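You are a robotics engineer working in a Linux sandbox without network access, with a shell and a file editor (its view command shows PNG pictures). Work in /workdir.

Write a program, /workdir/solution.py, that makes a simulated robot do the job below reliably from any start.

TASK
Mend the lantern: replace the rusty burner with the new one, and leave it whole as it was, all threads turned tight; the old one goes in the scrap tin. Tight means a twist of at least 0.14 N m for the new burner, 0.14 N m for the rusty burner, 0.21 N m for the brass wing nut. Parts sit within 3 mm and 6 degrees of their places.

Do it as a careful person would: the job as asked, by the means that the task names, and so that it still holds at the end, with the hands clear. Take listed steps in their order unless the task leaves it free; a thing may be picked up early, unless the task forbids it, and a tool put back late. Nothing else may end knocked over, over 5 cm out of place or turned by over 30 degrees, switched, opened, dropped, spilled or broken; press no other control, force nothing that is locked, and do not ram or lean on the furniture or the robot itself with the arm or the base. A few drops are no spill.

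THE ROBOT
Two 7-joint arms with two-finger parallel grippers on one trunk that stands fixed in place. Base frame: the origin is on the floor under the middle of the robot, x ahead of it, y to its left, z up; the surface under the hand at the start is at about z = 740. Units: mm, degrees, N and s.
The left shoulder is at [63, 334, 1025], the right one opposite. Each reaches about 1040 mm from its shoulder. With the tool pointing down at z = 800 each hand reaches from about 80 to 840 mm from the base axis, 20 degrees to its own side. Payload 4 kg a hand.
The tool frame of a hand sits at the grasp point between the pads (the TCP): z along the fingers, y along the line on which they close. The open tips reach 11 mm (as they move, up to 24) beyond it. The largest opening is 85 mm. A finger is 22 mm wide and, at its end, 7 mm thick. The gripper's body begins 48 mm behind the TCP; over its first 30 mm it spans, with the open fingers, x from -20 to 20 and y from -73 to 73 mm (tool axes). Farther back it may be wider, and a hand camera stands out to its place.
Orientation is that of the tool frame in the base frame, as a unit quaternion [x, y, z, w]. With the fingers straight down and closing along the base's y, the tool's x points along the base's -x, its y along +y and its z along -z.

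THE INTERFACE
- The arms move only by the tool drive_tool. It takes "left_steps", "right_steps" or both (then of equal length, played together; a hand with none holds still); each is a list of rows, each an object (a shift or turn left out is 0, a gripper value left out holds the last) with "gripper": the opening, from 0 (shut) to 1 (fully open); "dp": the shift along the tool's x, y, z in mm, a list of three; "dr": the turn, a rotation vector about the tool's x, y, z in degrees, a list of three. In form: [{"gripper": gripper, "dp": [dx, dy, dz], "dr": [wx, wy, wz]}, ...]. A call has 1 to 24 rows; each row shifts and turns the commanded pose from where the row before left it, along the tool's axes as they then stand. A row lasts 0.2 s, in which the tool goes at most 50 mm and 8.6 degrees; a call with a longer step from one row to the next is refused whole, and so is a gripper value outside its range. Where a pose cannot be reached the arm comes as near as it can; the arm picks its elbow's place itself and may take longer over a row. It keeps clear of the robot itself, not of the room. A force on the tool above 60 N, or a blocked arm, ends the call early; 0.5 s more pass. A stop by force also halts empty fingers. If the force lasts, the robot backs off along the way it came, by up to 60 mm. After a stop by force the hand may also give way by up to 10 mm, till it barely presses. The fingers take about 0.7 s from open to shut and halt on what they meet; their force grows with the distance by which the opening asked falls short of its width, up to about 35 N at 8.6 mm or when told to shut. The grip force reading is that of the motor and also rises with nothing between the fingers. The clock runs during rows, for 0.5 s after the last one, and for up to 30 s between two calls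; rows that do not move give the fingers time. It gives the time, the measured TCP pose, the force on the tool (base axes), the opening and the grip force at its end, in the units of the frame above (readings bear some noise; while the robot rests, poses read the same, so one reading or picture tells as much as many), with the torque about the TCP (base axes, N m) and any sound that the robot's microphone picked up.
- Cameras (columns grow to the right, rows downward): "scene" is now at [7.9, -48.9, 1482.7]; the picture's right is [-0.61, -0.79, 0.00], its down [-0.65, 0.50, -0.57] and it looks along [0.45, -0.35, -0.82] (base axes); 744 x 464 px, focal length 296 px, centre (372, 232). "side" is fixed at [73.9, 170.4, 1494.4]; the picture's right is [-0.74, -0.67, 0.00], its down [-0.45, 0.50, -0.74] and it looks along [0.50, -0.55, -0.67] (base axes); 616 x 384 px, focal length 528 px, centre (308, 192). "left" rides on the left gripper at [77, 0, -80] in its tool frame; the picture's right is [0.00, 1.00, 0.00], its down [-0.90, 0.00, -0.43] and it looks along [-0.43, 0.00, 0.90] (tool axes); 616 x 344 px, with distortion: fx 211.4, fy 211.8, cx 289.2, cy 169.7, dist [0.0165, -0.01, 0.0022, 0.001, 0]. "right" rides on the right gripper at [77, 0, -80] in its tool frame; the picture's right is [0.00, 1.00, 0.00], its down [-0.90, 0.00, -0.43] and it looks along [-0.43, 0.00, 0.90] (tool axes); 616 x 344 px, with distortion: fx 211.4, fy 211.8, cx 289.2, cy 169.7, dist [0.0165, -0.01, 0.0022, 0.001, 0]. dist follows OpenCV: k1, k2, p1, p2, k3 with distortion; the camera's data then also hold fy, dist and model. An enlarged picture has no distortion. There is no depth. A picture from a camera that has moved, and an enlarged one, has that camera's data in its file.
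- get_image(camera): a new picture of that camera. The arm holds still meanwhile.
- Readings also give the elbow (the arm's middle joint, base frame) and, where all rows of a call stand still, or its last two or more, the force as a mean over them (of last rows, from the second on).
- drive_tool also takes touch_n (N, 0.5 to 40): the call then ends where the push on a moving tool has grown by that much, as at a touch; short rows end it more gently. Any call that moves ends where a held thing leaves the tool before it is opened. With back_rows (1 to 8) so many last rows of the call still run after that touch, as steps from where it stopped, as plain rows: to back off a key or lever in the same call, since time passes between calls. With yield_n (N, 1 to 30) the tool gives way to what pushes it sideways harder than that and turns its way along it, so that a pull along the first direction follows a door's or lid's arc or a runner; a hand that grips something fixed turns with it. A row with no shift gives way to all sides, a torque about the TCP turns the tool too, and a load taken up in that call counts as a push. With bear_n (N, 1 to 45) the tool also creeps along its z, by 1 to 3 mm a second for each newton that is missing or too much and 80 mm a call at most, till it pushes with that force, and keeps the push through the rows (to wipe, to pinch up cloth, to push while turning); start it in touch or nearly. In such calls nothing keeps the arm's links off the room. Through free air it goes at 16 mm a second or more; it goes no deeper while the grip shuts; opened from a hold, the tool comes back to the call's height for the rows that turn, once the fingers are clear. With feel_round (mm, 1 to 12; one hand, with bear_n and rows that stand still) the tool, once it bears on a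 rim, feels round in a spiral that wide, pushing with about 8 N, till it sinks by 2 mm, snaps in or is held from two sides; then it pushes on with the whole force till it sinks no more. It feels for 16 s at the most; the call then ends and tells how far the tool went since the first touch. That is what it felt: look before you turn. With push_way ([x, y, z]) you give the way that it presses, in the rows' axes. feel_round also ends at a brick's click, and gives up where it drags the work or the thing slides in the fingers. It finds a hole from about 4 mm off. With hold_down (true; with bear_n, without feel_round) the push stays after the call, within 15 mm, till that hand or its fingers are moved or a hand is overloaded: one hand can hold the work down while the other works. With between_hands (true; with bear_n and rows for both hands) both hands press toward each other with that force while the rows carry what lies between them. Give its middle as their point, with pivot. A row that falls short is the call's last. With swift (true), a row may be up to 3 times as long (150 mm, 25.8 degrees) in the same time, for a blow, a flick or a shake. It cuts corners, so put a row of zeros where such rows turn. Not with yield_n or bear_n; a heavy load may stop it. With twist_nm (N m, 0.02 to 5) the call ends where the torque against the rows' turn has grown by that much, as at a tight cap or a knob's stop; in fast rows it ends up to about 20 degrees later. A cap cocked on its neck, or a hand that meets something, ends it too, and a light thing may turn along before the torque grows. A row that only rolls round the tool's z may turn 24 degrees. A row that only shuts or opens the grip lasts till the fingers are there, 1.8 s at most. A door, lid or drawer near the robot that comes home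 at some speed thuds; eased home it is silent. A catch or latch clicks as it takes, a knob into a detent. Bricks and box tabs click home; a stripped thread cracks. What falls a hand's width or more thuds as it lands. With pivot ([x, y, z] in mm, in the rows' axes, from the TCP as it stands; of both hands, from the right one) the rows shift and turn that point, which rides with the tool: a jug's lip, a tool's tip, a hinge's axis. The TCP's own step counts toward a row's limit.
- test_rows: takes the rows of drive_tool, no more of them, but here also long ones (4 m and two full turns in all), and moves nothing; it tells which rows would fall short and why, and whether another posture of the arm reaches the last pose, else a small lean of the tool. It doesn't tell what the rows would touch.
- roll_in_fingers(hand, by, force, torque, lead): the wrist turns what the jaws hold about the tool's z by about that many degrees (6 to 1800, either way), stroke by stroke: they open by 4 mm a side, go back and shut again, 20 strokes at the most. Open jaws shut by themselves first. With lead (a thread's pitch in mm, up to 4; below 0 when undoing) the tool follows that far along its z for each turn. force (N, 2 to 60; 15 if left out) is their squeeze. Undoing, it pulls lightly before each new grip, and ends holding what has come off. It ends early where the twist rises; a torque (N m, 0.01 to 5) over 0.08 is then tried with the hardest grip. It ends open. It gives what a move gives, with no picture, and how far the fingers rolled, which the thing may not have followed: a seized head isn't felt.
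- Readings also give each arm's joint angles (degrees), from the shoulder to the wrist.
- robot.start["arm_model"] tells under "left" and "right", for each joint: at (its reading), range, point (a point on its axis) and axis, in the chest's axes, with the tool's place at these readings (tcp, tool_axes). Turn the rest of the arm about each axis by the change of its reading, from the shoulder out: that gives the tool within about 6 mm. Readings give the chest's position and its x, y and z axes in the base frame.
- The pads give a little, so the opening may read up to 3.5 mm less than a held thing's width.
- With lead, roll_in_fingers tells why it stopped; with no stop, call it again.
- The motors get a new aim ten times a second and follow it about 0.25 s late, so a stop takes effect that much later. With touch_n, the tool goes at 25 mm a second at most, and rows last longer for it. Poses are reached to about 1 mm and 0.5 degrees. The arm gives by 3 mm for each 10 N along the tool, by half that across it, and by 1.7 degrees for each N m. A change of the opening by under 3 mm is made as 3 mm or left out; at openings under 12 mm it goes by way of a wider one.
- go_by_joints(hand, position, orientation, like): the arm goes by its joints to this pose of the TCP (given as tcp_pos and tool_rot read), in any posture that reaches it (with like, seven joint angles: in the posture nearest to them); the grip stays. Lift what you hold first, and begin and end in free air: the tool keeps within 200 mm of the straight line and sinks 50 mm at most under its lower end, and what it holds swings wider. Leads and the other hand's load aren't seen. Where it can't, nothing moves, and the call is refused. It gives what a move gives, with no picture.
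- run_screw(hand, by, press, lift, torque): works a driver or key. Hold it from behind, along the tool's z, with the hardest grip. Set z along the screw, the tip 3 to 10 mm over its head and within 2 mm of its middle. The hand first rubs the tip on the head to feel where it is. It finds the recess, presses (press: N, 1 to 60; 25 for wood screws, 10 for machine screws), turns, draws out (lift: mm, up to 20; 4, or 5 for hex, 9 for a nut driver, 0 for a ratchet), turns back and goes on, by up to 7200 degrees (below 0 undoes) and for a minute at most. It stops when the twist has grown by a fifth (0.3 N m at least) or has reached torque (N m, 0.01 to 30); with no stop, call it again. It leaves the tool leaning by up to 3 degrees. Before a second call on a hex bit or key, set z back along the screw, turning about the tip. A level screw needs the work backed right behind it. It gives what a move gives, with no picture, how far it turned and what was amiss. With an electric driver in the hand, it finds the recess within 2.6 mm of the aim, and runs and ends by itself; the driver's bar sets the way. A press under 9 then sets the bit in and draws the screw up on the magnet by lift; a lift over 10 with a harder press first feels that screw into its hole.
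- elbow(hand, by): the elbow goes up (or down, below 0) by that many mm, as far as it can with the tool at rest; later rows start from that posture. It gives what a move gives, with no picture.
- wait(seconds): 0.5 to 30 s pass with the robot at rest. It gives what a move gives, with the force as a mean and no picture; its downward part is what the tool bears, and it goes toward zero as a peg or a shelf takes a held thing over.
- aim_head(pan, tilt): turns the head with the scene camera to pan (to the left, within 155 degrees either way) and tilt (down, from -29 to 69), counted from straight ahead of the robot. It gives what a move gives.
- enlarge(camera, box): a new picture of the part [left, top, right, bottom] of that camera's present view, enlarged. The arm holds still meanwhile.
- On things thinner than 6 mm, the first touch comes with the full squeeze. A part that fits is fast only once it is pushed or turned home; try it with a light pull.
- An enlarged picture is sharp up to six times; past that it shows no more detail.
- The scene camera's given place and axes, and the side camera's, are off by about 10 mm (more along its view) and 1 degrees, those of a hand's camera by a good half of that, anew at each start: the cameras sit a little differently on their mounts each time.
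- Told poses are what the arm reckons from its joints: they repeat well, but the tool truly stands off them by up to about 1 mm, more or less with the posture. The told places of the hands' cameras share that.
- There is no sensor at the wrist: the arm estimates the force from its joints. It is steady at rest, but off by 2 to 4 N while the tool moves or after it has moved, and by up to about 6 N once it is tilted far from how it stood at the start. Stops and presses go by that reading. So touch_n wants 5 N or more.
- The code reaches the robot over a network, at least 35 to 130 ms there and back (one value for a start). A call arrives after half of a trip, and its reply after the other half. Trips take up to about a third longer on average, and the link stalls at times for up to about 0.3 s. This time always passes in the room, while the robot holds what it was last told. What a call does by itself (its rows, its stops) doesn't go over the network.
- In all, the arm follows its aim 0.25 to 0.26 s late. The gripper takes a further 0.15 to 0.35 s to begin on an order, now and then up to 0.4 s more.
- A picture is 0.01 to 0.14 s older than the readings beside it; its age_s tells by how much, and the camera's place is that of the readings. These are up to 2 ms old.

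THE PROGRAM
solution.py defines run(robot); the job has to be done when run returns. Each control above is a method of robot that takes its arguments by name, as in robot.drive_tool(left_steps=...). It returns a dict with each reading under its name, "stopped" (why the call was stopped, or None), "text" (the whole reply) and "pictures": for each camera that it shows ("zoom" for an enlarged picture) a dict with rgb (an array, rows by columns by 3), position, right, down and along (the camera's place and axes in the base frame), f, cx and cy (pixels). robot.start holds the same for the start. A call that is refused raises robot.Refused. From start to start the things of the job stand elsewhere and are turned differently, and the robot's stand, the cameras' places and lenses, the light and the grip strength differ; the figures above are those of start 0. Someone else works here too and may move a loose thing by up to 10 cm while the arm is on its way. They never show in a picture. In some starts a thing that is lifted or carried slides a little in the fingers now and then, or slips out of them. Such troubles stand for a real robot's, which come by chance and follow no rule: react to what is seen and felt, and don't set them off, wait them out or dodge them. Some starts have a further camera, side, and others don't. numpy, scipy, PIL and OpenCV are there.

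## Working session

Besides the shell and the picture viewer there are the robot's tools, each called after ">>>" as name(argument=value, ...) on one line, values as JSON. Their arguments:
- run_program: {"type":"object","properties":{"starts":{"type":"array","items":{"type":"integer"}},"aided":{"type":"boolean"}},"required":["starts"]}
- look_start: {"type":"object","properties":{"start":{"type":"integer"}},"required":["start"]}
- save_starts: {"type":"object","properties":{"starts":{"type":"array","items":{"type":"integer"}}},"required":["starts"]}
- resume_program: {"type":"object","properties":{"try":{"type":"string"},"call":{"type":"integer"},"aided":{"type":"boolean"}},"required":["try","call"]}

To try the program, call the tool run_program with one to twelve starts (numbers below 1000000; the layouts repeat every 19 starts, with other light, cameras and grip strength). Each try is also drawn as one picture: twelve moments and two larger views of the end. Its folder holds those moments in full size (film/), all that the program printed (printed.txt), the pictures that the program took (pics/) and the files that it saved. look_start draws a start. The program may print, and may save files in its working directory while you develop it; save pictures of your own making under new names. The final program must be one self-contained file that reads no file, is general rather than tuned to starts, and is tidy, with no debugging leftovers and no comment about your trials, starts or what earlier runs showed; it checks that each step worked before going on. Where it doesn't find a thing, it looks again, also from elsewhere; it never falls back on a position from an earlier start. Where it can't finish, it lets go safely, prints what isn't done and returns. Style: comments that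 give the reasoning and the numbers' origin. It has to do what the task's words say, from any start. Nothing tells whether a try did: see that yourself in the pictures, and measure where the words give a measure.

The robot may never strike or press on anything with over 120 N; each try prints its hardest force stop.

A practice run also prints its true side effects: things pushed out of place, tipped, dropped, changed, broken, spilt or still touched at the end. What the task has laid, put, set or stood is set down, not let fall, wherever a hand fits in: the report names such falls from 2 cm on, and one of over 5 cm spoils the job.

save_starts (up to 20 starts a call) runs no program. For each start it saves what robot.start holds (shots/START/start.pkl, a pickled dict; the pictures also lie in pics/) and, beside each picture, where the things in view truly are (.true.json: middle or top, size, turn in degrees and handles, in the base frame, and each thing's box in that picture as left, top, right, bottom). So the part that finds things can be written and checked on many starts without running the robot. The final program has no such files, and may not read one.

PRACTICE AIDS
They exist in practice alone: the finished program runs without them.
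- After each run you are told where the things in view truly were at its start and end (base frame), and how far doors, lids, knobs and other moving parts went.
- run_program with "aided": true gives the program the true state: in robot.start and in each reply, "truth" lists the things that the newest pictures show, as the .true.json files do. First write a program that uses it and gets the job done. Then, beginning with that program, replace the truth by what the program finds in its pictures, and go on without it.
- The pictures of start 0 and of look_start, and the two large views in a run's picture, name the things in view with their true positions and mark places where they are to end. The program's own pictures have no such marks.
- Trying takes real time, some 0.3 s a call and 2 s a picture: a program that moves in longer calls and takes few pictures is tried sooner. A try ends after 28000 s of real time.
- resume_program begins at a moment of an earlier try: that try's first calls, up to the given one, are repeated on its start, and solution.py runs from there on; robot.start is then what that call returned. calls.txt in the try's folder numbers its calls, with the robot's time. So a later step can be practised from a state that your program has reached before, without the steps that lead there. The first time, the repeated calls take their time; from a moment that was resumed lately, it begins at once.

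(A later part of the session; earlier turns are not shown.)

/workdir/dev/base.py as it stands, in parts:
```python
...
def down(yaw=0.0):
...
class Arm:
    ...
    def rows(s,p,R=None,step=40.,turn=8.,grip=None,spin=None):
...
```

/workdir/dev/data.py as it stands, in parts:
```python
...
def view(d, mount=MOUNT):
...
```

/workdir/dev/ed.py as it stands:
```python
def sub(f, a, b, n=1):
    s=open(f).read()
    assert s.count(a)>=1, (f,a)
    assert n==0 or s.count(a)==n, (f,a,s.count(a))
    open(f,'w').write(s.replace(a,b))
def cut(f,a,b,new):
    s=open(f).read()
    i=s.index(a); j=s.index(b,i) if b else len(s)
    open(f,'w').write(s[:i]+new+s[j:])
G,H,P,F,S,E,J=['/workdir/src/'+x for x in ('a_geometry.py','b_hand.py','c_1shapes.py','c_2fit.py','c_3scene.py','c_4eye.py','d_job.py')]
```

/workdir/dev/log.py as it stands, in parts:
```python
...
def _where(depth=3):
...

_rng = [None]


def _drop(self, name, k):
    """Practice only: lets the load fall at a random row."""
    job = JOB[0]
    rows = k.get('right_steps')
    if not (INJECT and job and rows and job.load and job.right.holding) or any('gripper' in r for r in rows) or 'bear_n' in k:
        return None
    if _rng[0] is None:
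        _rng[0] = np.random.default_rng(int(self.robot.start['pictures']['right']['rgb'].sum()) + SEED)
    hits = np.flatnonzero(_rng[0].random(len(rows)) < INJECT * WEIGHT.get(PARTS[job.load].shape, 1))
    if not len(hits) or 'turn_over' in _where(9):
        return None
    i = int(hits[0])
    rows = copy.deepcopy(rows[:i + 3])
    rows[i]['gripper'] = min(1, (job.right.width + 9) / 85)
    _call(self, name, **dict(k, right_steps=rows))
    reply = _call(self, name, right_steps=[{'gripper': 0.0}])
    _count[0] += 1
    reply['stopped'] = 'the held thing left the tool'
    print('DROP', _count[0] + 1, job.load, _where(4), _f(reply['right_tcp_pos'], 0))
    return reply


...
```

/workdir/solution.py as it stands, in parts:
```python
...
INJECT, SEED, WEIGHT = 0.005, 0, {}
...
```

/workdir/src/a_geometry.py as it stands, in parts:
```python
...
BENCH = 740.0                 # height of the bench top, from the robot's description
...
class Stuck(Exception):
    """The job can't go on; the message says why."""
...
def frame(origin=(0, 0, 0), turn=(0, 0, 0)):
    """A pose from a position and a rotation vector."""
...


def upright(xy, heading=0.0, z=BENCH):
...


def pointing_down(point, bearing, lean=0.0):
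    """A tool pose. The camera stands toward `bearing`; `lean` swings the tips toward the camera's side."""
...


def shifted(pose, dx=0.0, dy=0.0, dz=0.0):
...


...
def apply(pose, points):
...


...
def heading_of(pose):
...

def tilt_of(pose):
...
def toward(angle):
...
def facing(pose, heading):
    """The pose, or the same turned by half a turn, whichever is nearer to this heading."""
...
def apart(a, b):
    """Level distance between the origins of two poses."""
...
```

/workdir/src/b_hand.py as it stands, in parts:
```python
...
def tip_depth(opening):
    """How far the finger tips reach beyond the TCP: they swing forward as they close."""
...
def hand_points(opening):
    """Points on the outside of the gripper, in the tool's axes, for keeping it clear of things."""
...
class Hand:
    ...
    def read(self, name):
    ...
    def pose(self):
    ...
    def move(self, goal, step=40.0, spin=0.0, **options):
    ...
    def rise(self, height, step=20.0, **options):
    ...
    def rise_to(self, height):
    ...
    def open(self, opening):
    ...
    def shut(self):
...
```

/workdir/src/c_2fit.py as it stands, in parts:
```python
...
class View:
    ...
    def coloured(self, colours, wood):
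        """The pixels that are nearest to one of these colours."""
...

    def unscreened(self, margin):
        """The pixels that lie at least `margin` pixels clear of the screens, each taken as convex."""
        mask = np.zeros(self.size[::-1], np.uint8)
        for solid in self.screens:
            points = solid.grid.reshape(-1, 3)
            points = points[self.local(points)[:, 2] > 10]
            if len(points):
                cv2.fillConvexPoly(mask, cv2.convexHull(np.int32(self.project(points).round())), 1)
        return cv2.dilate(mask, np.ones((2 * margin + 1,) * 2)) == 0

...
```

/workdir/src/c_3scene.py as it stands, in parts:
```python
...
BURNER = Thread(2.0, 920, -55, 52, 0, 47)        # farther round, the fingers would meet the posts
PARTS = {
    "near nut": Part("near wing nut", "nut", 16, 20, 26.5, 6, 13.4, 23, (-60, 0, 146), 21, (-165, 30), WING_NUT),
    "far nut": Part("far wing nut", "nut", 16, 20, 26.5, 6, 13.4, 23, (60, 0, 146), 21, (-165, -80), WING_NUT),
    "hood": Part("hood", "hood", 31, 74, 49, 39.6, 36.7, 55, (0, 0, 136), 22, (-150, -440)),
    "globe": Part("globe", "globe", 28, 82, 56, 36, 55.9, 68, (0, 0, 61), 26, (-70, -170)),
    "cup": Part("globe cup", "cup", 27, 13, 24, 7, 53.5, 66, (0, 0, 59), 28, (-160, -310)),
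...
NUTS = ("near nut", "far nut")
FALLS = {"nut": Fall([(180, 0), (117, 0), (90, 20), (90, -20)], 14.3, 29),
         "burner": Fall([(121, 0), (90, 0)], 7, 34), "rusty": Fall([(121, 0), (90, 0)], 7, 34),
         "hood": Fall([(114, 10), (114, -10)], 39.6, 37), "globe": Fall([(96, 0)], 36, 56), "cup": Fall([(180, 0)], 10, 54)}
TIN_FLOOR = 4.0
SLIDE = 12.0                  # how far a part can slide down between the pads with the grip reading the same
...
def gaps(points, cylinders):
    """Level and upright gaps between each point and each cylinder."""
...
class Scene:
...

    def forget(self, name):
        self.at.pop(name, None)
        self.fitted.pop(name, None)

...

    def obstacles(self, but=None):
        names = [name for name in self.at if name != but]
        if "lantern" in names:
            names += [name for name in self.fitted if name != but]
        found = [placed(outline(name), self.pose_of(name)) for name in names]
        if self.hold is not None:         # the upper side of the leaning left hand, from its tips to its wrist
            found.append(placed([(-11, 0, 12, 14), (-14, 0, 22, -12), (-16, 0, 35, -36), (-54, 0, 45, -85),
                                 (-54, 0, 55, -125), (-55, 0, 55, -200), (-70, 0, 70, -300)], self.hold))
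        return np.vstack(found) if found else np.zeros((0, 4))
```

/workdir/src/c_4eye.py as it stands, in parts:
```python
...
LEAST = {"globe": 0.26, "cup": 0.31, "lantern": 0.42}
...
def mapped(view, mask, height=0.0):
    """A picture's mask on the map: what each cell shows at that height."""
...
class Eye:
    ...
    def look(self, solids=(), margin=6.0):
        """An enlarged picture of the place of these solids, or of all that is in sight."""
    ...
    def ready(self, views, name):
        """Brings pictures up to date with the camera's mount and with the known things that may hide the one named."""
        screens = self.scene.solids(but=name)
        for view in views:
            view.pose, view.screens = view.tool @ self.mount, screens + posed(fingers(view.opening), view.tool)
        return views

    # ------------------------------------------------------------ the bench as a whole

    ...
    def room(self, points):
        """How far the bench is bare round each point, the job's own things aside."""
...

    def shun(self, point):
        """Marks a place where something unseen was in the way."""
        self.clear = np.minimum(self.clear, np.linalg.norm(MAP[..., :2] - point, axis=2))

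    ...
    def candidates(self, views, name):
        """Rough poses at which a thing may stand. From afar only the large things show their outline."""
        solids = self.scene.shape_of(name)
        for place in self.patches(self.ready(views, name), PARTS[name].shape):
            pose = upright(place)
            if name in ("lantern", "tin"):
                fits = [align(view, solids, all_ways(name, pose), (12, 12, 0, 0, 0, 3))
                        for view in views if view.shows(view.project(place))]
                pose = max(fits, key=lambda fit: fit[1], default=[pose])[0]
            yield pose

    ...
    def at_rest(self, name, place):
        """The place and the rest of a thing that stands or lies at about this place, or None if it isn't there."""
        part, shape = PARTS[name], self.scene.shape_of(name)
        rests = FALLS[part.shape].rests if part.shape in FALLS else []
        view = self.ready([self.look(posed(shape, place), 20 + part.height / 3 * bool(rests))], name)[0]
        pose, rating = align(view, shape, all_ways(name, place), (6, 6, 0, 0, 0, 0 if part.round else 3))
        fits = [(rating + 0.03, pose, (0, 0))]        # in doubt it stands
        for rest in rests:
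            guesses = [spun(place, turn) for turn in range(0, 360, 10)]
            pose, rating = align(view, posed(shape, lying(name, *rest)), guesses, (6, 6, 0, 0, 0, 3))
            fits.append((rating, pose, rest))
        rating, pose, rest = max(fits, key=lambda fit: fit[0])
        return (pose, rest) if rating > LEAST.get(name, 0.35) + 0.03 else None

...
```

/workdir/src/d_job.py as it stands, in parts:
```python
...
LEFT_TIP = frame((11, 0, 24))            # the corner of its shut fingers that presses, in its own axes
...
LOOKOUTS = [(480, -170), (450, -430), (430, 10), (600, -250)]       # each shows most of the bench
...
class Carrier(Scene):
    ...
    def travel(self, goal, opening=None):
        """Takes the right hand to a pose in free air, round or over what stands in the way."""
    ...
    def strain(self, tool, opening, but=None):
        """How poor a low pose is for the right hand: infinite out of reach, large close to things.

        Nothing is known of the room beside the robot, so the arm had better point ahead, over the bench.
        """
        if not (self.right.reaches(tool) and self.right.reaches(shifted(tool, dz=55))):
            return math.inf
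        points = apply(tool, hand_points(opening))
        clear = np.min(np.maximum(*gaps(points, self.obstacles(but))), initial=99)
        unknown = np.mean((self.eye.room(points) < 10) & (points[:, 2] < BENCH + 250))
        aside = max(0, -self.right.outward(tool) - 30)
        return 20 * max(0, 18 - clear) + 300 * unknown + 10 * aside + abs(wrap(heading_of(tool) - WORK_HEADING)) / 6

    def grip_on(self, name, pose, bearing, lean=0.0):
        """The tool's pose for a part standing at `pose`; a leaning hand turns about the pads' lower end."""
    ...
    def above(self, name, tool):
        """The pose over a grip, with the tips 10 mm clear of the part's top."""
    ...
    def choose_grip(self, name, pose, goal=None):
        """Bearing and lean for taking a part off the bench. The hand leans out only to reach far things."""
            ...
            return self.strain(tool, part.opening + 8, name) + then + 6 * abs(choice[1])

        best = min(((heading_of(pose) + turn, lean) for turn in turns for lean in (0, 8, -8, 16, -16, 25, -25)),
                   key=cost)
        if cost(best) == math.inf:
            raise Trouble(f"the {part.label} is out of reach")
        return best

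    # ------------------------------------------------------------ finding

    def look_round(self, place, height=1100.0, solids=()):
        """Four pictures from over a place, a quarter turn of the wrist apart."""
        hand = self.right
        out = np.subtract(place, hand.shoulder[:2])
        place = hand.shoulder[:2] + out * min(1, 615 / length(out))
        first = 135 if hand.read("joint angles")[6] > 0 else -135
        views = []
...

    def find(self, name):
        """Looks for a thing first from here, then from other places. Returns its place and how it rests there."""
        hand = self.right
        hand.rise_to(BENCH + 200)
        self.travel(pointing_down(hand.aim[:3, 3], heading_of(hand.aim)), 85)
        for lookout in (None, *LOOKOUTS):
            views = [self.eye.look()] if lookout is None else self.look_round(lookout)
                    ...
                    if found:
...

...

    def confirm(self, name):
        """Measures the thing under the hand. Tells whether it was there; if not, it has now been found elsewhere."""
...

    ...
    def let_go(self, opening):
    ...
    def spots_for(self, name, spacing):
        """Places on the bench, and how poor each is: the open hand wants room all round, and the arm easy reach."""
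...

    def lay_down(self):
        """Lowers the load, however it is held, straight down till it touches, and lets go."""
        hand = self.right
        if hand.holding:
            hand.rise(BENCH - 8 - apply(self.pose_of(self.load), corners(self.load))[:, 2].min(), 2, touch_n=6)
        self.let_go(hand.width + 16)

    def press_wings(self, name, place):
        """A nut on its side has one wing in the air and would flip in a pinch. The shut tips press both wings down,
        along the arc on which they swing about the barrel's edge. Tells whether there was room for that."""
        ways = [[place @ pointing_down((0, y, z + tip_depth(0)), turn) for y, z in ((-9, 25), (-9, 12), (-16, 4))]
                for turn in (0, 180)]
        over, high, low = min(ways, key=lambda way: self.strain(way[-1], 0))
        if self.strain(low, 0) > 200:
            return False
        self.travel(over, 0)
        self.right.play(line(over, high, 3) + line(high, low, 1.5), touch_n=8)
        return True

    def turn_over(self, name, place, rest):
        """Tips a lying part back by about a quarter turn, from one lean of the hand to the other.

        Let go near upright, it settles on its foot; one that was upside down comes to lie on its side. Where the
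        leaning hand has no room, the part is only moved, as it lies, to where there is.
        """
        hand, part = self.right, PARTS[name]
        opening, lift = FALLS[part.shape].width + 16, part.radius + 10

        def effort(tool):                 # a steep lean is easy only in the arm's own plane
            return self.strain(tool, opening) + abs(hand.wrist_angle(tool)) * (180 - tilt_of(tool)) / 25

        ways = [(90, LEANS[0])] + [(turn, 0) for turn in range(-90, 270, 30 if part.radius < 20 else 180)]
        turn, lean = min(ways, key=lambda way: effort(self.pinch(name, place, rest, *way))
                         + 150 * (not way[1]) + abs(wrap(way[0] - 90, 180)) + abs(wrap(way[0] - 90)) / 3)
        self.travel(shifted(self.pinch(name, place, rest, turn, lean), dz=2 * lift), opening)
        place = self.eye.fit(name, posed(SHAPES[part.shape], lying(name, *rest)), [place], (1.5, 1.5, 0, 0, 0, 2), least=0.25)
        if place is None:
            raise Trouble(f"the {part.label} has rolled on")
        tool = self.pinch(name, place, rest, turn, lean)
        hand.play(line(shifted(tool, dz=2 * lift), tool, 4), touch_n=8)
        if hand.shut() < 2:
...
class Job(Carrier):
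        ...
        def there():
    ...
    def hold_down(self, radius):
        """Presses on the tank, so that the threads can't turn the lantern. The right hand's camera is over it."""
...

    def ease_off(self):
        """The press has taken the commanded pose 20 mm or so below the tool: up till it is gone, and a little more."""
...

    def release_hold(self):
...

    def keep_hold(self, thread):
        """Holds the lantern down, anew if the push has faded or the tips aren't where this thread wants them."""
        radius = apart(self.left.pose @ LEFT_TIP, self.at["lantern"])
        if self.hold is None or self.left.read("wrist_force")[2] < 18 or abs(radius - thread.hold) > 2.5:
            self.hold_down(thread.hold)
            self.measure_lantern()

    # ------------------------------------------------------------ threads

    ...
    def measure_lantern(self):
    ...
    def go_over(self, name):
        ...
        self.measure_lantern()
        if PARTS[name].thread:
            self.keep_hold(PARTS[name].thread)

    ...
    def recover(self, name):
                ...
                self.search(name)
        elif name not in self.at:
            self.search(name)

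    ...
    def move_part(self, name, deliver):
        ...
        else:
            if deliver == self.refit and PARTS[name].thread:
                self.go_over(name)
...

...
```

View /workdir/tmp/a.png

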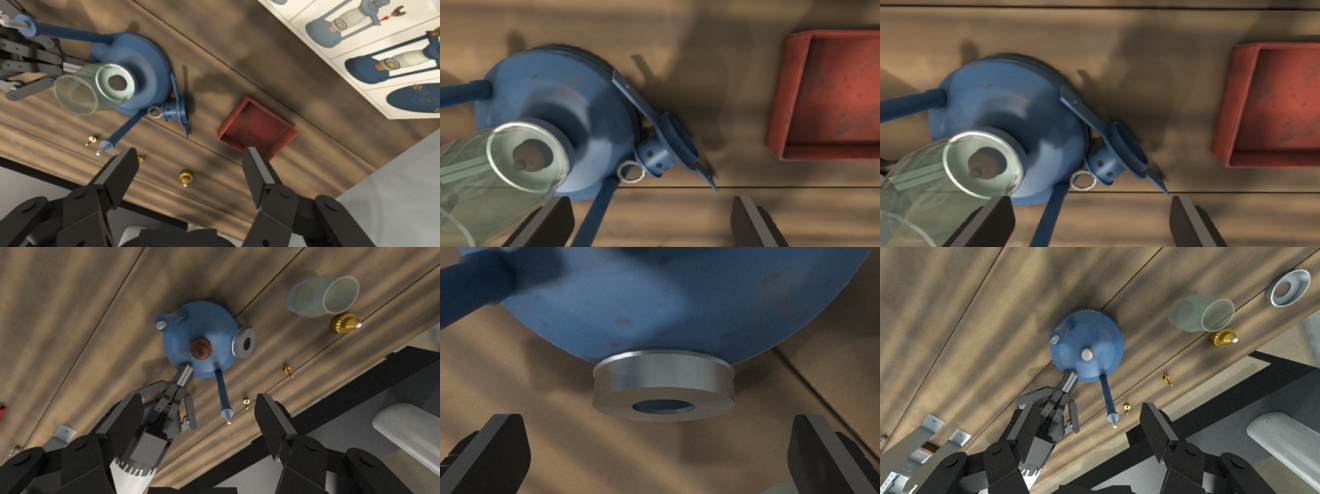

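```bash
cd /workdir && cp -r src src_old4 && grep -h "fit put_on/seat lantern" runs/04[189]_*/log.txt | awk '{print $5}' | sort | uniq -c | head -12; cat > tmp/e.py <<'EOF'
exec(open('/workdir/dev/ed.py').read())
# patches in front of the tank or in the tin
sub(F,'''    def unscreened(self, margin):
        """The pixels that lie at least `margin` pixels clear of the screens, each taken as convex."""''','''    def unscreened(self, margin, but=()):
        """The pixels at least `margin` pixels clear of the screens, each taken as convex, but for those of some colours."""''')
sub(F,'''            if len(points):
                cv2.fill''','''            if len(points) and solid.colour not in but:
                cv2.fill''')
sub(E,'''        for view in views:
            free = view.unscreened(2)
            seen = seen + mapped(view, free, height)
            hits = hits + mapped(view, free & view.coloured(colours, self.wood), height)
''','''        for view in views:                # a part can also lie on the blue tank or in the red tin
            hit = view.coloured(colours, self.wood) & view.unscreened(2, but={"blue", "red"} - set(colours))
            seen, hits = seen + mapped(view, hit | view.unscreened(2), height), hits + mapped(view, hit, height)
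''')
sub(E,'''            pose = upright(place)
            if name in''','''            pose = upright(place, z=self.scene.ground(place))
            if name in''')
sub(E,'''    def shun(self, point):''','''    def lone(self, pose):
        """Whether a place is on free bench, or is at least a small island in it: not among other people's things."""
        ring = pose[:2, 3] + 55 * np.array([toward(angle) for angle in range(0, 360, 30)])
        return self.room(pose[:2, 3]) > 15 or self.room(ring).min() > 0

    def shun(self, point):''')
sub(S,'''    def forget(self, name):''','''    def ground(self, point):
        in_tin = "tin" in self.at and np.all(abs(apply(np.linalg.inv(self.at["tin"]), point)[:2]) < (62, 47))
        return BENCH + TIN_FLOOR * in_tin

    def forget(self, name):''')

sub(J,'''        points = apply(tool, hand_points(opening))
        clear = np.min(np.maximum(*gaps(points, self.obstacles(but))), initial=99)
        unknown''','''        points = apply(tool, hand_points(opening))
        clear = self.leeway(points, but)
        unknown''')
sub(S,'''    def obstacles(self, but=None):''','''    def leeway(self, points, but=None):
        """How near these points come to any known thing."""
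        return np.min(np.maximum(*gaps(points, self.obstacles(but))), initial=99)

    def obstacles(self, but=None):''')

cut(J,'''    def find(self, name):''','''    def confirm(self, name):''','''    def sightings(self, name):
        """Places where a lost thing shows, first from here and then from elsewhere, each with how it rests there.

        The rest is None for a patch of its colour that is in no known pose: it may lean or lie on something.
        """
        hand = self.right
        hand.rise_to(BENCH + 200)
        self.travel(pointing_down(hand.aim[:3, 3], heading_of(hand.aim)), 85)
        for lookout in (None, *LOOKOUTS):
            views = [self.eye.look()] if lookout is None else self.look_round(lookout)
            places = [pose for pose in self.eye.candidates(views, name) if name in ("lantern", "tin") or self.eye.lone(pose)]
            for place in places:
                with contextlib.suppress(Trouble):    # a patch that can't be reached is passed over
                    over = shifted(self.above(name, self.grip_on(name, place, *self.choose_grip(name, place))), dz=20)
                    while self.leeway(apply(over, np.vstack([hand_points(85), (0, 0, 20 + PARTS[name].height)]))) < 8:
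                        over = shifted(over, dz=10)
                    self.travel(over)
                    yield from self.eye.at_rest(name, place)
            self.release_hold()           # the left hand may hide it, and is in the way of what follows
            if lookout and PARTS[name].shape in FALLS:
                yield from ((place, None) for place in places if self.eye.room(place[:2, 3]) > 15)

    def search(self, name):
        """Finds a thing that isn't where it was believed to be, and sees to it that it stands free."""
        heading = heading_of(self.at.get(name, np.eye(4)))
        self.forget(name)
        for _ in range(8):
            for place, rest in self.sightings(name):
                if rest == STANDING and self.stands_free(name, place):
                    self.at[name] = facing(place, heading)
                    return
                if self.tend(name, place, rest):
                    break
            else:
                raise Stuck(f"the {PARTS[name].label} is not to be found")
        raise Stuck(f"the {PARTS[name].label} can't be stood up")

    def stands_free(self, name, pose):
        grip = self.grip_on(name, pose, *self.choose_grip(name, pose))
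        return name in ("lantern", "tin") or self.leeway(apply(grip, hand_points(PARTS[name].opening + 8))) > 3

''')
sub(E,'''        """The place and the rest of a thing that stands or lies at about this place, or None if it isn't there."""''',
 '''        """The place and the rest of a thing that stands or lies at about this place, in a list that is else empty."""''')
sub(E,'''[(rating + 0.03, pose, (0, 0))]''','''[(rating + 0.03, pose, STANDING)]''')
sub(E,'''        return (pose, rest) if rating > LEAST.get(name, 0.35) + 0.03 else None''','''        return [(pose, rest)] if rating > LEAST.get(name, 0.35) + 0.03 else []''')
sub(S,'''TIN_FLOOR = 4.0''','''STANDING = (0, 0)
TIN_FLOOR = 4.0''')

cut(J,'''    def lay_down(self):''','''    def press_wings(''','''    def lay_down(self):
        """Lowers the load, however it is held, straight down till it touches, and lets go."""
        hand = self.right
        if hand.holding:
            hand.rise(BENCH - 5 - apply(hand.aim, hand_points(hand.width))[:, 2].min(), 2, touch_n=6)
        self.let_go(hand.width + 16)

    def tend(self, name, place, rest):
        """One go at a part that doesn't stand free. Tells whether it may now lie differently."""
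        with contextlib.suppress(Trouble):
            if rest in (None, STANDING):
                return self.fetch(name, place, measured=bool(rest))
            if not (name in NUTS and rest[1] and self.press_wings(name, place)):
                self.turn_over(name, place, rest)
        return True

    def fetch(self, name, place, measured):
        """Grips a part any way it comes and lays it on free bench. Tells whether there was something to grip.

        Its height isn't known: looks from four sides cancel the error that this makes, and the tips feel their way down.
        """
        hand, part = self.right, PARTS[name]
        if not measured:
            seen = self.eye.candidates(self.look_round(place[:2, 3], 1000), name)
            place = next((pose for pose in seen if apart(pose, place) < 40), None)
            if place is None:
                return False
        opening = min(85, 2 * part.radius + 30)
        tools = [pointing_down(place[:3, 3], bearing, lean) @ frame((0, 0, -tip_depth(opening)))
                 for bearing in range(0, 360, 15) for lean in (0, 15, -15, 30, -30)]
        tool = min(tools, key=lambda tool: self.strain(shifted(tool, dz=45), opening) + self.strain(tool, opening) / 3
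                   + 3 * (180 - tilt_of(tool)))
        over = tool @ frame((0, 0, -part.height - 70))
        if self.leeway(apply(shifted(tool, dz=45), hand_points(opening))) < 0:
            return False
        self.travel(over, opening)
        hand.move(tool, 4, touch_n=6)
        hand.move(hand.aim @ frame((0, 0, tip_depth(opening) - tip_depth(part.width) - 1)), 4)   # the tips swing forward
        if hand.shut() < 1.5:
            hand.move(over, opening=opening)
            return False
        self.load, self.in_hand, hand.holding = name, frame((0, 0, part.height / 2 + 10), (180, 0, 0)), hand.width
        try:
            hand.move(over, 5)
            spots, costs = self.spots_for(name, 30)
            spot = spots[np.argmin(costs + np.linalg.norm(spots - place[:2, 3], axis=1) / 3)]
            self.travel(min((pointing_down((*spot, hand.aim[2, 3]), bearing) for bearing in range(0, 360, 30)),
                            key=lambda goal: self.strain(shifted(goal, dz=BENCH + 25 - goal[2, 3]), opening)))
        finally:
            self.lay_down()
        return True

''')
# the left hand's release moves up to the carrier
s=open(J).read()
i=s.index('    def ease_off(self):'); j=s.index('    def keep_hold(')
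block=s[i:j]; s=s[:i]+s[j:]
k=s.index('    # ------------------------------------------------------------ finding')
s=s[:k]+'    # ------------------------------------------------------------ the left hand steps aside\n\n'+block+s[k:]
open(J,'w').write(s)
cut(J,'''    def keep_hold(self, thread):''','''    # ------------------------------------------------------------ threads''','''    def keep_hold(self, thread):
        """Holds the lantern down, anew if the push has faded or the tips aren't where a thread wants them."""
        radius = apart(self.left.pose @ LEFT_TIP, self.at["lantern"])
        if self.hold is None or self.left.read("wrist_force")[2] < 18 or (thread and abs(radius - thread.hold) > 2.5):
            self.hold_down((thread or BURNER).hold)
            self.measure_lantern()

''')
sub(J,'''        if PARTS[name].thread:
            self.keep_hold(PARTS[name].thread)''','''        self.keep_hold(PARTS[name].thread)''')
sub(J,'''            if deliver == self.refit and PARTS[name].thread:''','''            if deliver == self.refit:''')
sub(J,'''        elif name not in self.at:
            self.search(name)''','''        elif name == "lantern" or name not in self.at:
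            self.search(name)''')
L='/workdir/dev/log.py'
sub(L,"'turn_over' in _where(9)","'tend' in _where(9)")
sub(L,"    hits = np.flatnonzero(_rng[0].random(len(rows)) < INJECT * WEIGHT.get(PARTS[job.load].shape, 1))",
"""    p, odds = job.right.aim, []
    for r in rows:
        p = p @ frame(r.get('dp', (0, 0, 0)), r.get('dr', (0, 0, 0)))
        near = 'lantern' in job.at and WEIGHT.get('from', 6) < apart(p, job.at['lantern']) < 130
        odds.append(INJECT * WEIGHT.get(PARTS[job.load].shape, 1) * (WEIGHT.get('near', 1) if near else 1) * (_drops.count(job.load) < 2))
    hits = np.flatnonzero(_rng[0].random(len(rows)) < odds)""")
sub(L,"    i = int(hits[0])\n","    i = int(hits[0])\n    _drops.append(job.load)\n")
sub(L,"_rng = [None]\n","_rng, _drops = [None], []\n")
sub(L,"rows = copy.deepcopy(rows[:i + 3])\n    rows[i]['gripper']","rows = copy.deepcopy(rows[:i + 1])\n    rows[max(0, i - 2)]['gripper']")
EOF
python tmp/e.py; INJ=0.001 W="{'near':40,'nut':0.3}" python dev/mk.py real
```

```text
      1 r0.37
      1 r0.38
      4 r0.39
      4 r0.40
      3 r0.41
      9 r0.42
      7 r0.43
      9 r0.44
      5 r0.45
      7 r0.46
      8 r0.47
      5 r0.49
```

>>> run_program(starts=[49,50,51,52,53,54,55,56], aided=true)

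```text
start 49: the program ran to its end; ended at 1152 s after 525 calls; force stops 0; side effects: none; picture: runs/050_start49/film.png
truly, at the start (base frame, mm): lantern tank middle [478.0, -89.0, 820.0], turned -84.0 degrees; globe cup middle [478.0, -89.0, 805.0], turned -84.0 degrees; glass globe middle [478.0, -89.0, 842.0], turned -84.0 degrees; lantern hood middle [478.0, -89.0, 913.0], turned -84.0 degrees; new burner middle [511.0, 48.0, 759.0], turned -74.0 degrees; brass wing nut middle [472.0, -30.0, 896.0], turned -84.0 degrees; brass wing nut middle [485.0, -149.0, 896.0], turned -84.0 degrees; rusty burner middle [478.0, -89.0, 802.0], turned -84.0 degrees; scrap tin top [662.0, -250.0, 744.0], turned 30.0 degrees; fork bracket middle [510.0, 342.0, 802.0], turned -90.0 degrees; fork bracket middle [585.0, 342.0, 802.0], turned -90.0 degrees
truly, at the end (base frame, mm): lantern tank middle [478.0, -88.0, 820.0], turned -84.0 degrees; globe cup middle [478.0, -89.0, 805.0], turned -83.0 degrees; glass globe middle [478.0, -89.0, 842.0], turned -84.0 degrees; lantern hood middle [479.0, -89.0, 913.0], turned -84.0 degrees; new burner middle [478.0, -88.0, 802.0], turned 149.0 degrees; brass wing nut middle [471.0, -28.0, 896.0], turned 19.0 degrees; brass wing nut middle [484.0, -148.0, 896.0], turned 23.0 degrees; rusty burner middle [664.0, -248.0, 763.0], turned 154.0 degrees; scrap tin top [662.0, -250.0, 744.0], turned 30.0 degrees; fork bracket middle [510.0, 342.0, 802.0], turned -90.0 degrees; fork bracket middle [585.0, 342.0, 802.0], turned -90.0 degrees; scrap tin middle [662.0, -250.0, 757.0], turned 30.0 degrees
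! 375 the near wing nut has shifted in the fingers
DROP 403 near nut refit/put_on/_drop 484 -108 914
! 403 the part slipped out of the fingers
The lantern is whole again with the new burner in it, and the rusty one is in the scrap tin.

start 50: the program ran to its end; ended at 552 s after 257 calls; force stops 0; side effects: none; picture: runs/050_start50/film.png
truly, at the start (base frame, mm): lantern tank middle [494.0, -187.0, 820.0], turned -93.0 degrees; globe cup middle [494.0, -187.0, 805.0], turned -93.0 degrees; glass globe middle [494.0, -187.0, 842.0], turned -93.0 degrees; lantern hood middle [494.0, -187.0, 913.0], turned -93.0 degrees; new burner middle [751.0, 56.0, 759.0], turned 134.0 degrees; brass wing nut middle [498.0, -127.0, 896.0], turned -93.0 degrees; brass wing nut middle [491.0, -247.0, 896.0], turned -93.0 degrees; rusty burner middle [494.0, -187.0, 802.0], turned -93.0 degrees; scrap tin top [575.0, -400.0, 744.0], turned -90.0 degrees; scrap tin middle [575.0, -400.0, 757.0], turned -90.0 degrees; fork bracket middle [510.0, 342.0, 802.0], turned -90.0 degrees
truly, at the end (base frame, mm): lantern tank middle [541.0, -142.0, 820.0], turned -14.0 degrees; globe cup middle [542.0, -142.0, 805.0], turned -14.0 degrees; glass globe middle [542.0, -140.0, 842.0], turned -16.0 degrees; lantern hood middle [475.0, -369.0, 777.0], turned 110.0 degrees; new burner middle [381.0, -339.0, 759.0], turned 74.0 degrees; brass wing nut middle [371.0, -110.0, 750.0], turned -67.0 degrees; brass wing nut middle [371.0, -219.0, 750.0], turned -15.0 degrees; rusty burner middle [541.0, -142.0, 802.0], turned -14.0 degrees; scrap tin top [575.0, -401.0, 744.0], turned -89.0 degrees; lantern leaflet middle [858.0, -316.0, 873.0], turned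 -83.0 degrees; fork bracket middle [510.0, 342.0, 802.0], turned -90.0 degrees; fork bracket middle [585.0, 342.0, 802.0], turned -90.0 degrees; scrap tin middle [575.0, -401.0, 757.0], turned -89.0 degrees
DROP 166 hood park/set_down/travel/_drop 525 -189 959
! 166 the part slipped out of the fingers
! 218 the lantern is out of reach
! 255 the lantern is not to be found
Stopped: the lantern is not to be found. Not done: take the hood off; take the globe off; take the globe cup off; put the rusty burner in the scrap tin; fit the new burner; fit the globe cup; fit the globe; fit the hood; fit the near wing nut; fit the far wing nut; put the lantern back.

start 51: the program ran to its end; ended at 1117 s after 517 calls; force stops 0; side effects: none; picture: runs/050_start51/film.png
truly, at the start (base frame, mm): lantern tank middle [481.0, -70.0, 820.0], turned -165.0 degrees; globe cup middle [481.0, -70.0, 805.0], turned -165.0 degrees; glass globe middle [481.0, -70.0, 842.0], turned -165.0 degrees; lantern hood middle [481.0, -70.0, 913.0], turned -165.0 degrees; new burner middle [612.0, -110.0, 759.0], turned -58.0 degrees; brass wing nut middle [539.0, -55.0, 896.0], turned -165.0 degrees; brass wing nut middle [423.0, -85.0, 896.0], turned -165.0 degrees; rusty burner middle [481.0, -70.0, 802.0], turned -165.0 degrees; scrap tin top [604.0, -287.0, 744.0], turned -18.0 degrees; fork bracket middle [510.0, 342.0, 802.0], turned -90.0 degrees; fork bracket middle [585.0, 342.0, 802.0], turned -90.0 degrees; scrap tin middle [604.0, -287.0, 757.0], turned -18.0 degrees
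truly, at the end (base frame, mm): lantern tank middle [480.0, -69.0, 820.0], turned -165.0 degrees; globe cup middle [481.0, -70.0, 805.0], turned -174.0 degrees; glass globe middle [481.0, -69.0, 842.0], turned -165.0 degrees; lantern hood middle [481.0, -69.0, 913.0], turned -165.0 degrees; new burner middle [480.0, -69.0, 802.0], turned -151.0 degrees; brass wing nut middle [538.0, -54.0, 896.0], turned -43.0 degrees; brass wing nut middle [422.0, -85.0, 896.0], turned -50.0 degrees; rusty burner middle [604.0, -287.0, 763.0], turned -30.0 degrees; scrap tin top [604.0, -287.0, 744.0], turned -18.0 degrees; fork bracket middle [510.0, 342.0, 802.0], turned -90.0 degrees; fork bracket middle [585.0, 342.0, 802.0], turned -90.0 degrees; scrap tin middle [604.0, -287.0, 757.0], turned -18.0 degrees
DROP 38 new park/set_down/_drop 360 -310 774
! 38 the part slipped out of the fingers
DROP 214 cup park/set_down/travel/_drop 502 -129 867
! 214 the part slipped out of the fingers
The lantern is whole again with the new burner in it, and the rusty one is in the scrap tin.

start 52: the program ran to its end; ended at 1206 s after 613 calls; force stops 0; side effects: none; picture: runs/050_start52/film.png
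truly, at the start (base frame, mm): lantern tank middle [612.0, -139.0, 820.0], turned -47.0 degrees; globe cup middle [612.0, -139.0, 805.0], turned -47.0 degrees; glass globe middle [612.0, -139.0, 842.0], turned -47.0 degrees; lantern hood middle [612.0, -139.0, 913.0], turned -47.0 degrees; new burner middle [497.0, 25.0, 759.0], turned -131.0 degrees; brass wing nut middle [570.0, -95.0, 896.0], turned -47.0 degrees; brass wing nut middle [653.0, -182.0, 896.0], turned -47.0 degrees; rusty burner middle [612.0, -139.0, 802.0], turned -47.0 degrees; scrap tin top [575.0, -400.0, 744.0], turned -90.0 degrees; scrap tin middle [575.0, -400.0, 757.0], turned -90.0 degrees; lantern leaflet middle [791.0, -476.0, 873.0], turned -92.0 degrees
truly, at the end (base frame, mm): lantern tank middle [542.0, -142.0, 820.0], turned -15.0 degrees; globe cup middle [542.0, -141.0, 805.0], turned -14.0 degrees; glass globe middle [495.0, -328.0, 768.0], turned -34.0 degrees; lantern hood middle [391.0, -580.0, 777.0], turned 165.0 degrees; new burner middle [542.0, -142.0, 802.0], turned 104.0 degrees; brass wing nut middle [371.0, -109.0, 750.0], turned -45.0 degrees; brass wing nut middle [371.0, -220.0, 750.0], turned -15.0 degrees; rusty burner middle [575.0, -402.0, 763.0], turned -123.0 degrees; scrap tin top [575.0, -402.0, 744.0], turned -90.0 degrees; scrap tin middle [575.0, -402.0, 757.0], turned -90.0 degrees; fork bracket middle [510.0, 342.0, 802.0], turned -90.0 degrees; fork bracket middle [585.0, 342.0, 802.0], turned -90.0 degrees; lantern leaflet middle [791.0, -476.0, 873.0], turned -92.0 degrees
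DROP 162 hood park/set_down/travel/_drop 512 -244 892
! 162 the part slipped out of the fingers
! 183 the hood has rolled on
! 215 the part has slid a long way in the fingers
DROP 306 rusty scrap/travel/_drop 549 -201 847
! 306 the part slipped out of the fingers
DROP 406 globe refit/put_on/travel/_drop 508 -206 898
! 406 the part slipped out of the fingers
! 416 the right hand does not get to its place
! 482 the right hand does not get to its place
! 501 the part slipped out of the fingers
! 546 the part slipped out of the fingers
! 556 the right hand does not get to its place
! 576 the globe has rolled on
! 583 the globe has rolled on
! 590 the globe has rolled on
! 597 the globe has rolled on
! 604 the globe has rolled on
! 611 the globe has rolled on
! 611 the globe can't be stood up
Stopped: the globe can't be stood up. Not done: fit the globe; fit the hood; fit the near wing nut; fit the far wing nut; put the lantern back.

start 53: the program ran to its end; ended at 669 s after 329 calls; force stops 0; side effects: none; picture: runs/050_start53/film.png
truly, at the start (base frame, mm): lantern tank middle [546.0, -243.0, 820.0], turned -14.0 degrees; globe cup middle [546.0, -243.0, 805.0], turned -14.0 degrees; glass globe middle [546.0, -243.0, 842.0], turned -14.0 degrees; lantern hood middle [546.0, -243.0, 913.0], turned -14.0 degrees; new burner middle [585.0, -15.0, 759.0], turned 102.0 degrees; brass wing nut middle [488.0, -227.0, 896.0], turned -14.0 degrees; brass wing nut middle [604.0, -258.0, 896.0], turned -14.0 degrees; rusty burner middle [546.0, -243.0, 802.0], turned -14.0 degrees; scrap tin top [625.0, -500.0, 744.0], turned -90.0 degrees; fork bracket middle [560.0, 242.0, 802.0], turned -90.0 degrees; fork bracket middle [635.0, 242.0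, 802.0], turned -90.0 degrees
truly, at the end (base frame, mm): lantern tank middle [541.0, -143.0, 820.0], turned -16.0 degrees; globe cup middle [540.0, -144.0, 805.0], turned -16.0 degrees; glass globe middle [573.0, -330.0, 767.0], turned 87.0 degrees; lantern hood middle [391.0, -581.0, 777.0], turned -15.0 degrees; new burner middle [381.0, -340.0, 759.0], turned 102.0 degrees; brass wing nut middle [370.0, -111.0, 750.0], turned -45.0 degrees; brass wing nut middle [369.0, -221.0, 750.0], turned -15.0 degrees; rusty burner middle [541.0, -143.0, 802.0], turned -16.0 degrees; scrap tin top [625.0, -500.0, 744.0], turned -90.0 degrees; scrap tin middle [625.0, -500.0, 757.0], turned -90.0 degrees; fork bracket middle [560.0, 242.0, 802.0], turned -90.0 degrees; fork bracket middle [635.0, 242.0, 802.0], turned -90.0 degrees; lantern leaflet middle [869.0, -502.0, 873.0], turned -89.0 degrees
DROP 179 globe park/set_down/travel/_drop 496 -248 846
! 179 the part slipped out of the fingers
! 244 the globe has rolled on
! 252 the globe has rolled on
! 259 the globe has rolled on
! 266 the globe has rolled on
! 294 the globe has rolled on
! 301 the globe has rolled on
! 327 the globe has rolled on
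! 327 the globe can't be stood up
Stopped: the globe can't be stood up. Not done: take the globe off; take the globe cup off; put the rusty burner in the scrap tin; fit the new burner; fit the globe cup; fit the globe; fit the hood; fit the near wing nut; fit the far wing nut; put the lantern back.

start 54: the program ran to its end; ended at 536 s after 241 calls; force stops 0; side effects: none; picture: runs/050_start54/film.png
truly, at the start (base frame, mm): lantern tank middle [643.0, -142.0, 820.0], turned -117.0 degrees; globe cup middle [643.0, -142.0, 805.0], turned -117.0 degrees; glass globe middle [643.0, -142.0, 842.0], turned -117.0 degrees; lantern hood middle [643.0, -142.0, 913.0], turned -117.0 degrees; new burner middle [457.0, -117.0, 759.0], turned -104.0 degrees; brass wing nut middle [671.0, -89.0, 896.0], turned -117.0 degrees; brass wing nut middle [616.0, -196.0, 896.0], turned -117.0 degrees; rusty burner middle [643.0, -142.0, 802.0], turned -117.0 degrees; scrap tin top [575.0, -400.0, 744.0], turned -90.0 degrees
truly, at the end (base frame, mm): lantern tank middle [542.0, -144.0, 820.0], turned 166.0 degrees; globe cup middle [542.0, -143.0, 805.0], turned 167.0 degrees; glass globe middle [542.0, -141.0, 842.0], turned 168.0 degrees; lantern hood middle [523.0, -182.0, 904.0], turned 141.0 degrees; new burner middle [379.0, -341.0, 759.0], turned -104.0 degrees; brass wing nut middle [370.0, -220.0, 750.0], turned 164.0 degrees; brass wing nut middle [370.0, -111.0, 750.0], turned 134.0 degrees; rusty burner middle [542.0, -144.0, 802.0], turned 166.0 degrees; scrap tin top [575.0, -400.0, 744.0], turned -90.0 degrees; lantern leaflet middle [862.0, -432.0, 873.0], turned -89.0 degrees; fork bracket middle [510.0, 342.0, 802.0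], turned -90.0 degrees; fork bracket middle [585.0, 342.0, 802.0], turned -90.0 degrees; scrap tin middle [575.0, -400.0, 757.0], turned -90.0 degrees
DROP 160 hood park/set_down/travel/_drop 527 -189 960
! 160 the part slipped out of the fingers
! 192 the lantern is out of reach
! 221 the lantern is out of reach
! 239 the lantern is not to be found
Stopped: the lantern is not to be found. Not done: take the hood off; take the globe off; take the globe cup off; put the rusty burner in the scrap tin; fit the new burner; fit the globe cup; fit the globe; fit the hood; fit the near wing nut; fit the far wing nut; put the lantern back.

start 55: the program ran to its end; ended at 927 s after 461 calls; force stops 0; side effects: none; picture: runs/050_start55/film.png
truly, at the start (base frame, mm): lantern tank middle [671.0, -79.0, 820.0], turned -93.0 degrees; globe cup middle [671.0, -79.0, 805.0], turned -93.0 degrees; glass globe middle [671.0, -79.0, 842.0], turned -93.0 degrees; lantern hood middle [671.0, -79.0, 913.0], turned -93.0 degrees; new burner middle [427.0, -110.0, 759.0], turned -85.0 degrees; brass wing nut middle [673.0, -19.0, 896.0], turned -93.0 degrees; brass wing nut middle [668.0, -139.0, 896.0], turned -93.0 degrees; rusty burner middle [671.0, -79.0, 802.0], turned -93.0 degrees; scrap tin top [575.0, -400.0, 744.0], turned -90.0 degrees; scrap tin middle [575.0, -400.0, 757.0], turned -90.0 degrees; fork bracket middle [510.0, 342.0, 802.0], turned -90.0 degrees
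truly, at the end (base frame, mm): lantern tank middle [541.0, -142.0, 820.0], turned -14.0 degrees; globe cup middle [541.0, -142.0, 805.0], turned -14.0 degrees; glass globe middle [541.0, -142.0, 842.0], turned -14.0 degrees; lantern hood middle [542.0, -142.0, 913.0], turned -14.0 degrees; new burner middle [381.0, -340.0, 759.0], turned -85.0 degrees; brass wing nut middle [370.0, -110.0, 750.0], turned -46.0 degrees; brass wing nut middle [591.0, -165.0, 896.0], turned 106.0 degrees; rusty burner middle [541.0, -142.0, 802.0], turned -14.0 degrees; scrap tin top [575.0, -400.0, 744.0], turned -90.0 degrees; fork bracket middle [510.0, 342.0, 802.0], turned -90.0 degrees; scrap tin middle [575.0, -400.0, 757.0], turned -90.0 degrees; fork bracket middle [585.0, 342.0, 802.0], turned -90.0 degrees; lantern leaflet middle [818.0, -468.0, 873.0], turned -104.0 degrees
DROP 145 far nut park/set_down/travel/_drop 581 -179 947
! 145 the part slipped out of the fingers
! 195 the right hand does not get to its place
! 230 the right hand does not get to its place
! 268 the right hand does not get to its place
! 307 the right hand does not get to its place
! 342 the right hand does not get to its place
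! 380 the right hand does not get to its place
! 420 the right hand does not get to its place
! 459 the right hand does not get to its place
! 459 the far wing nut can't be stood up
Stopped: the far wing nut can't be stood up. Not done: take the far wing nut off; take the hood off; take the globe off; take the globe cup off; put the rusty burner in the scrap tin; fit the new burner; fit the globe cup; fit the globe; fit the hood; fit the near wing nut; fit the far wing nut; put the lantern back.

start 56: the program ran to its end; ended at 2454 s after 1248 calls; force stops 0; side effects: scrap tin was pushed out of place; picture: runs/050_start56/film.png
truly, at the start (base frame, mm): lantern tank middle [650.0, -243.0, 820.0], turned -102.0 degrees; globe cup middle [650.0, -243.0, 805.0], turned -102.0 degrees; glass globe middle [650.0, -243.0, 842.0], turned -102.0 degrees; lantern hood middle [650.0, -243.0, 913.0], turned -102.0 degrees; new burner middle [652.0, -47.0, 759.0], turned 108.0 degrees; brass wing nut middle [663.0, -184.0, 896.0], turned -102.0 degrees; brass wing nut middle [638.0, -301.0, 896.0], turned -102.0 degrees; rusty burner middle [650.0, -243.0, 802.0], turned -102.0 degrees; scrap tin top [625.0, -450.0, 744.0], turned -90.0 degrees; scrap tin middle [625.0, -450.0, 757.0], turned -90.0 degrees
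truly, at the end (base frame, mm): lantern tank middle [650.0, -242.0, 820.0], turned -101.0 degrees; globe cup middle [650.0, -242.0, 805.0], turned -93.0 degrees; glass globe middle [650.0, -243.0, 842.0], turned -100.0 degrees; lantern hood middle [651.0, -242.0, 913.0], turned -101.0 degrees; new burner middle [650.0, -242.0, 802.0], turned -105.0 degrees; brass wing nut middle [662.0, -183.0, 896.0], turned -173.0 degrees; brass wing nut middle [638.0, -301.0, 896.0], turned -33.0 degrees; rusty burner middle [552.0, -497.0, 763.0], turned -26.0 degrees; scrap tin top [556.0, -492.0, 744.0], turned 1.0 degrees; fork bracket middle [560.0, 292.0, 802.0], turned -90.0 degrees; lantern leaflet middle [927.0, -402.0, 873.0], turned -88.0 degrees; fork bracket middle [635.0, 292.0, 802.0], turned -90.0 degrees; scrap tin middle [556.0, -492.0, 757.0], turned 1.0 degrees
DROP 101 near nut park/set_down/travel/_drop 417 -117 838
! 101 the part slipped out of the fingers
DROP 207 far nut take_off/unscrew/_drop 601 -158 935
! 207 the part slipped out of the fingers
! 320 the part slipped out of the fingers
! 662 the part slipped out of the fingers
DROP 1076 hood refit/put_on/travel/_drop 515 -254 849
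! 1076 the part slipped out of the fingers
The lantern is whole again with the new burner in it, and the rusty one is in the scrap tin.
```

```bash
cd /workdir && cat > dev/sum.py <<'EOF'
"""sum.py run from to word: short log of recovery steps"""
import sys,re
run,a,b=sys.argv[1],int(sys.argv[2]),int(sys.argv[3])
c=0; fits=[]
for l in open('/workdir/runs/%s/log.txt'%run):
    m=re.match(r'(\d+) ',l)
    if m: c=int(m.group(1))
    if not a<=c<=b: continue
    if '# fit' in l and 'candidates' not in l:
        q=re.search(r'fit (\S+) .*? r([\d.]+) at \[(.*?)\].*?(err.*)?$',l.rstrip())
        fits.append((q.group(1).split('/')[-1],q.group(2),q.group(3),q.group(4) or ''))
        continue
    if fits:
        k=max(range(len(fits)),key=lambda i:fits[i][1])
        print('   fit',fits[0][0],' '.join(f[1] for f in fits),'@',' '.join(fits[k][2].split()[:2]),fits[k][3]); fits=[]
    if 'TROUBLE' in l: print(l.rstrip()[:120])
    q=re.match(r'(\d+) t\d+ (\S+) \S+ \[(.*?)\] (b\S+) F\[(.*?)\] \S+ (w\S+) .*?(\|[^|]*)',l)
    if q and re.search(sys.argv[4] if len(sys.argv)>4 else 'shut|open|press_wings$|lay_down$',q.group(2)):
        print(q.group(1),'/'.join(q.group(2).split('/')[-3:]),' '.join('%.0f'%float(x) for x in q.group(3).split()),q.group(4),q.group(6),q.group(7))
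EOF
python dev/sum.py 050_start56 101 330 | cut -c1-130 | grep -v "stroke_back" | head -70
```

```text
   # TROUBLE park/set_down/travel: ('the part slipped out of the fingers',)
102 recover/let_go/open 417 -116 839 b29 w22.8 |nut 421 -117 750 y46 t0 
   fit on_bench 0.51 @ 541.7 -142.0 err -0.3 0.0 h0.2 (t0 z740)
   fit on_lantern 0.15 @ 483.4 -129.0 err 62.4 -12.0 h22.1 (t0 z740)
   fit at_rest 0.56 0.22 0.25 0.24 0.21 @ 420.7 -116.0 err -0.3 1.0 h0.8 (t0 z740)
   fit on_bench 0.59 @ 420.9 -116.2 err -0.1 0.8 h0.5 (t0 z740)
153 pick_up/close_on/shut 417 -120 768 b46 w14.1 |nut 421 -117 750 y46 t0 
   fit in_hand 0.56 @ 369.6 -110.3 err -0.4 0.7 h-0.3 (t0 z757)
159 set_down/let_go/open 364 -108 768 b-15 w26.7 |nut 370 -110 750 y-15 t0 
   fit on_bench 0.61 @ 369.4 -109.8 err -0.6 0.2 h-0.0 (t0 z740)
   fit on_bench 0.59 @ 541.5 -141.8 err -0.5 0.2 h0.3 (t0 z740)
   fit on_bench 0.59 @ 541.4 -142.0 err -0.6 0.0 h0.3 (t0 z740)
   fit on_bench 0.59 @ 542.2 -143.0 err 0.2 -0.0 h0.1 (t0 z740)
   fit on_lantern 0.66 @ 600.5 -158.4 err 0.5 0.6 h0.1 (t0 z886)
177 take_off/close_on/shut 600 -158 913 b-15 w14.1 |nut 600 -159 896 y-15 t0 
   # TROUBLE take_off/unscrew: ('the part slipped out of the fingers',)
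208 recover/let_go/open 601 -159 935 b135 w22.8 |nut 601 -160 901 y114 t0 
   fit on_bench 0.47 @ 542.4 -143.4 err -0.6 0.6 h0.2 (t0 z740)
   fit on_lantern 0.52 @ 600.0 -158.3 err -1.0 1.7 h-0.4 (t0 z891)
   fit on_bench 0.55 @ 542.7 -143.6 err -0.3 0.4 h0.1 (t0 z740)
   fit on_lantern 0.52 @ 600.5 -158.7 err -0.5 1.3 h0.6 (t0 z891)
221 take_off/close_on/shut 601 -159 918 b115 w14.1 |nut 601 -160 901 y114 t0 
   fit in_hand 0.62 @ 369.3 -220.6 err 0.3 0.4 h-0.4 (t0 z757)
229 set_down/let_go/open 370 -219 766 b-1 w27.3 |nut 370 -221 750 y-22 t0 
   fit on_bench 0.60 @ 370.1 -220.2 err 0.1 0.8 h0.2 (t0 z740)
   fit on_bench 0.58 @ 542.8 -143.2 err -0.2 0.8 h0.1 (t0 z740)
   fit on_lantern 0.56 @ 543.1 -143.2 err 0.1 0.8 h0.1 (t0 z876)
238 take_off/close_on/shut 542 -144 925 b-15 w36.9 |hood 544 -145 913 y-15 t0 
   fit in_hand 0.62 @ 389.4 -580.6 err 0.4 0.4 h0.1 (t0 z755)
245 set_down/let_go/open 388 -580 788 b-15 w59.1 |hood 389 -581 777 y-15 t0 
   fit on_bench 0.67 @ 389.9 -580.1 err 0.9 0.9 h0.2 (t0 z740)
   fit on_bench 0.58 @ 542.9 -143.0 err -0.1 1.0 h0.2 (t0 z740)
   fit on_lantern 0.41 @ 542.7 -143.3 err -0.3 0.7 h0.2 (t0 z801)
254 take_off/close_on/shut 543 -144 857 b-47 w56.1 |globe 543 -145 842 y-15 t0 
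   fit cup_rises 0.44 0.30 @ 541.6 -143.6 
   fit in_hand 0.35 @ 470.1 -309.9 err 0.1 1.1 h-32.0 (t0 z755)
263 set_down/let_go/open 470 -310 796 b-15 w72.0 |globe 469 -312 781 y17 t0 
   fit on_bench 0.38 @ 469.7 -310.6 err 0.7 1.4 h-31.9 (t0 z740)
   fit on_bench 0.55 @ 543.4 -143.1 err 0.4 0.9 h0.6 (t0 z740)
   fit on_lantern 0.50 @ 541.7 -143.3 err -0.3 1.7 h0.6 (t0 z799)
272 take_off/close_on/shut 542 -143 823 b-47 w54.3 |burner 543 -144 802 y-15 t0 
   fit in_hand 0.44 @ 379.8 -449.5 err -0.2 0.5 h-31.9 (t2 z755)
279 set_down/let_go/open 379 -450 764 b-15 w70.5 |cup 380 -451 746 y17 t0 
   fit on_bench 0.52 @ 380.2 -450.4 err 0.2 0.6 h-31.9 (t0 z740)
   fit on_bench 0.59 @ 542.9 -143.0 err -0.1 1.0 h0.3 (t0 z740)
   fit on_bench 0.60 @ 543.0 -143.5 err -0.0 0.5 h0.4 (t0 z740)
   fit on_bench 0.59 @ 543.6 -144.5 err -0.4 0.5 h0.1 (t0 z740)
   fit on_lantern 0.50 @ 543.6 -144.6 err -0.4 0.4 h0.1 (t0 z783)
298 take_off/close_on/shut 544 -145 816 b-46 w33.9 |burner 544 -145 802 y-15 t0 
   # TROUBLE scrap/travel: ('the part slipped out of the fingers',)
321 recover/let_go/open 556 -192 865 b29 w42.3 |burner 553 -179 798 y-161 t11 
   fit on_bench 0.59 @ 543.8 -144.3 err -0.2 0.7 h-0.0 (t0 z740)
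   fit on_lantern 0.13 @ 544.1 -144.9 err -8.9 34.1 h-34.0 (t11 z776)
```

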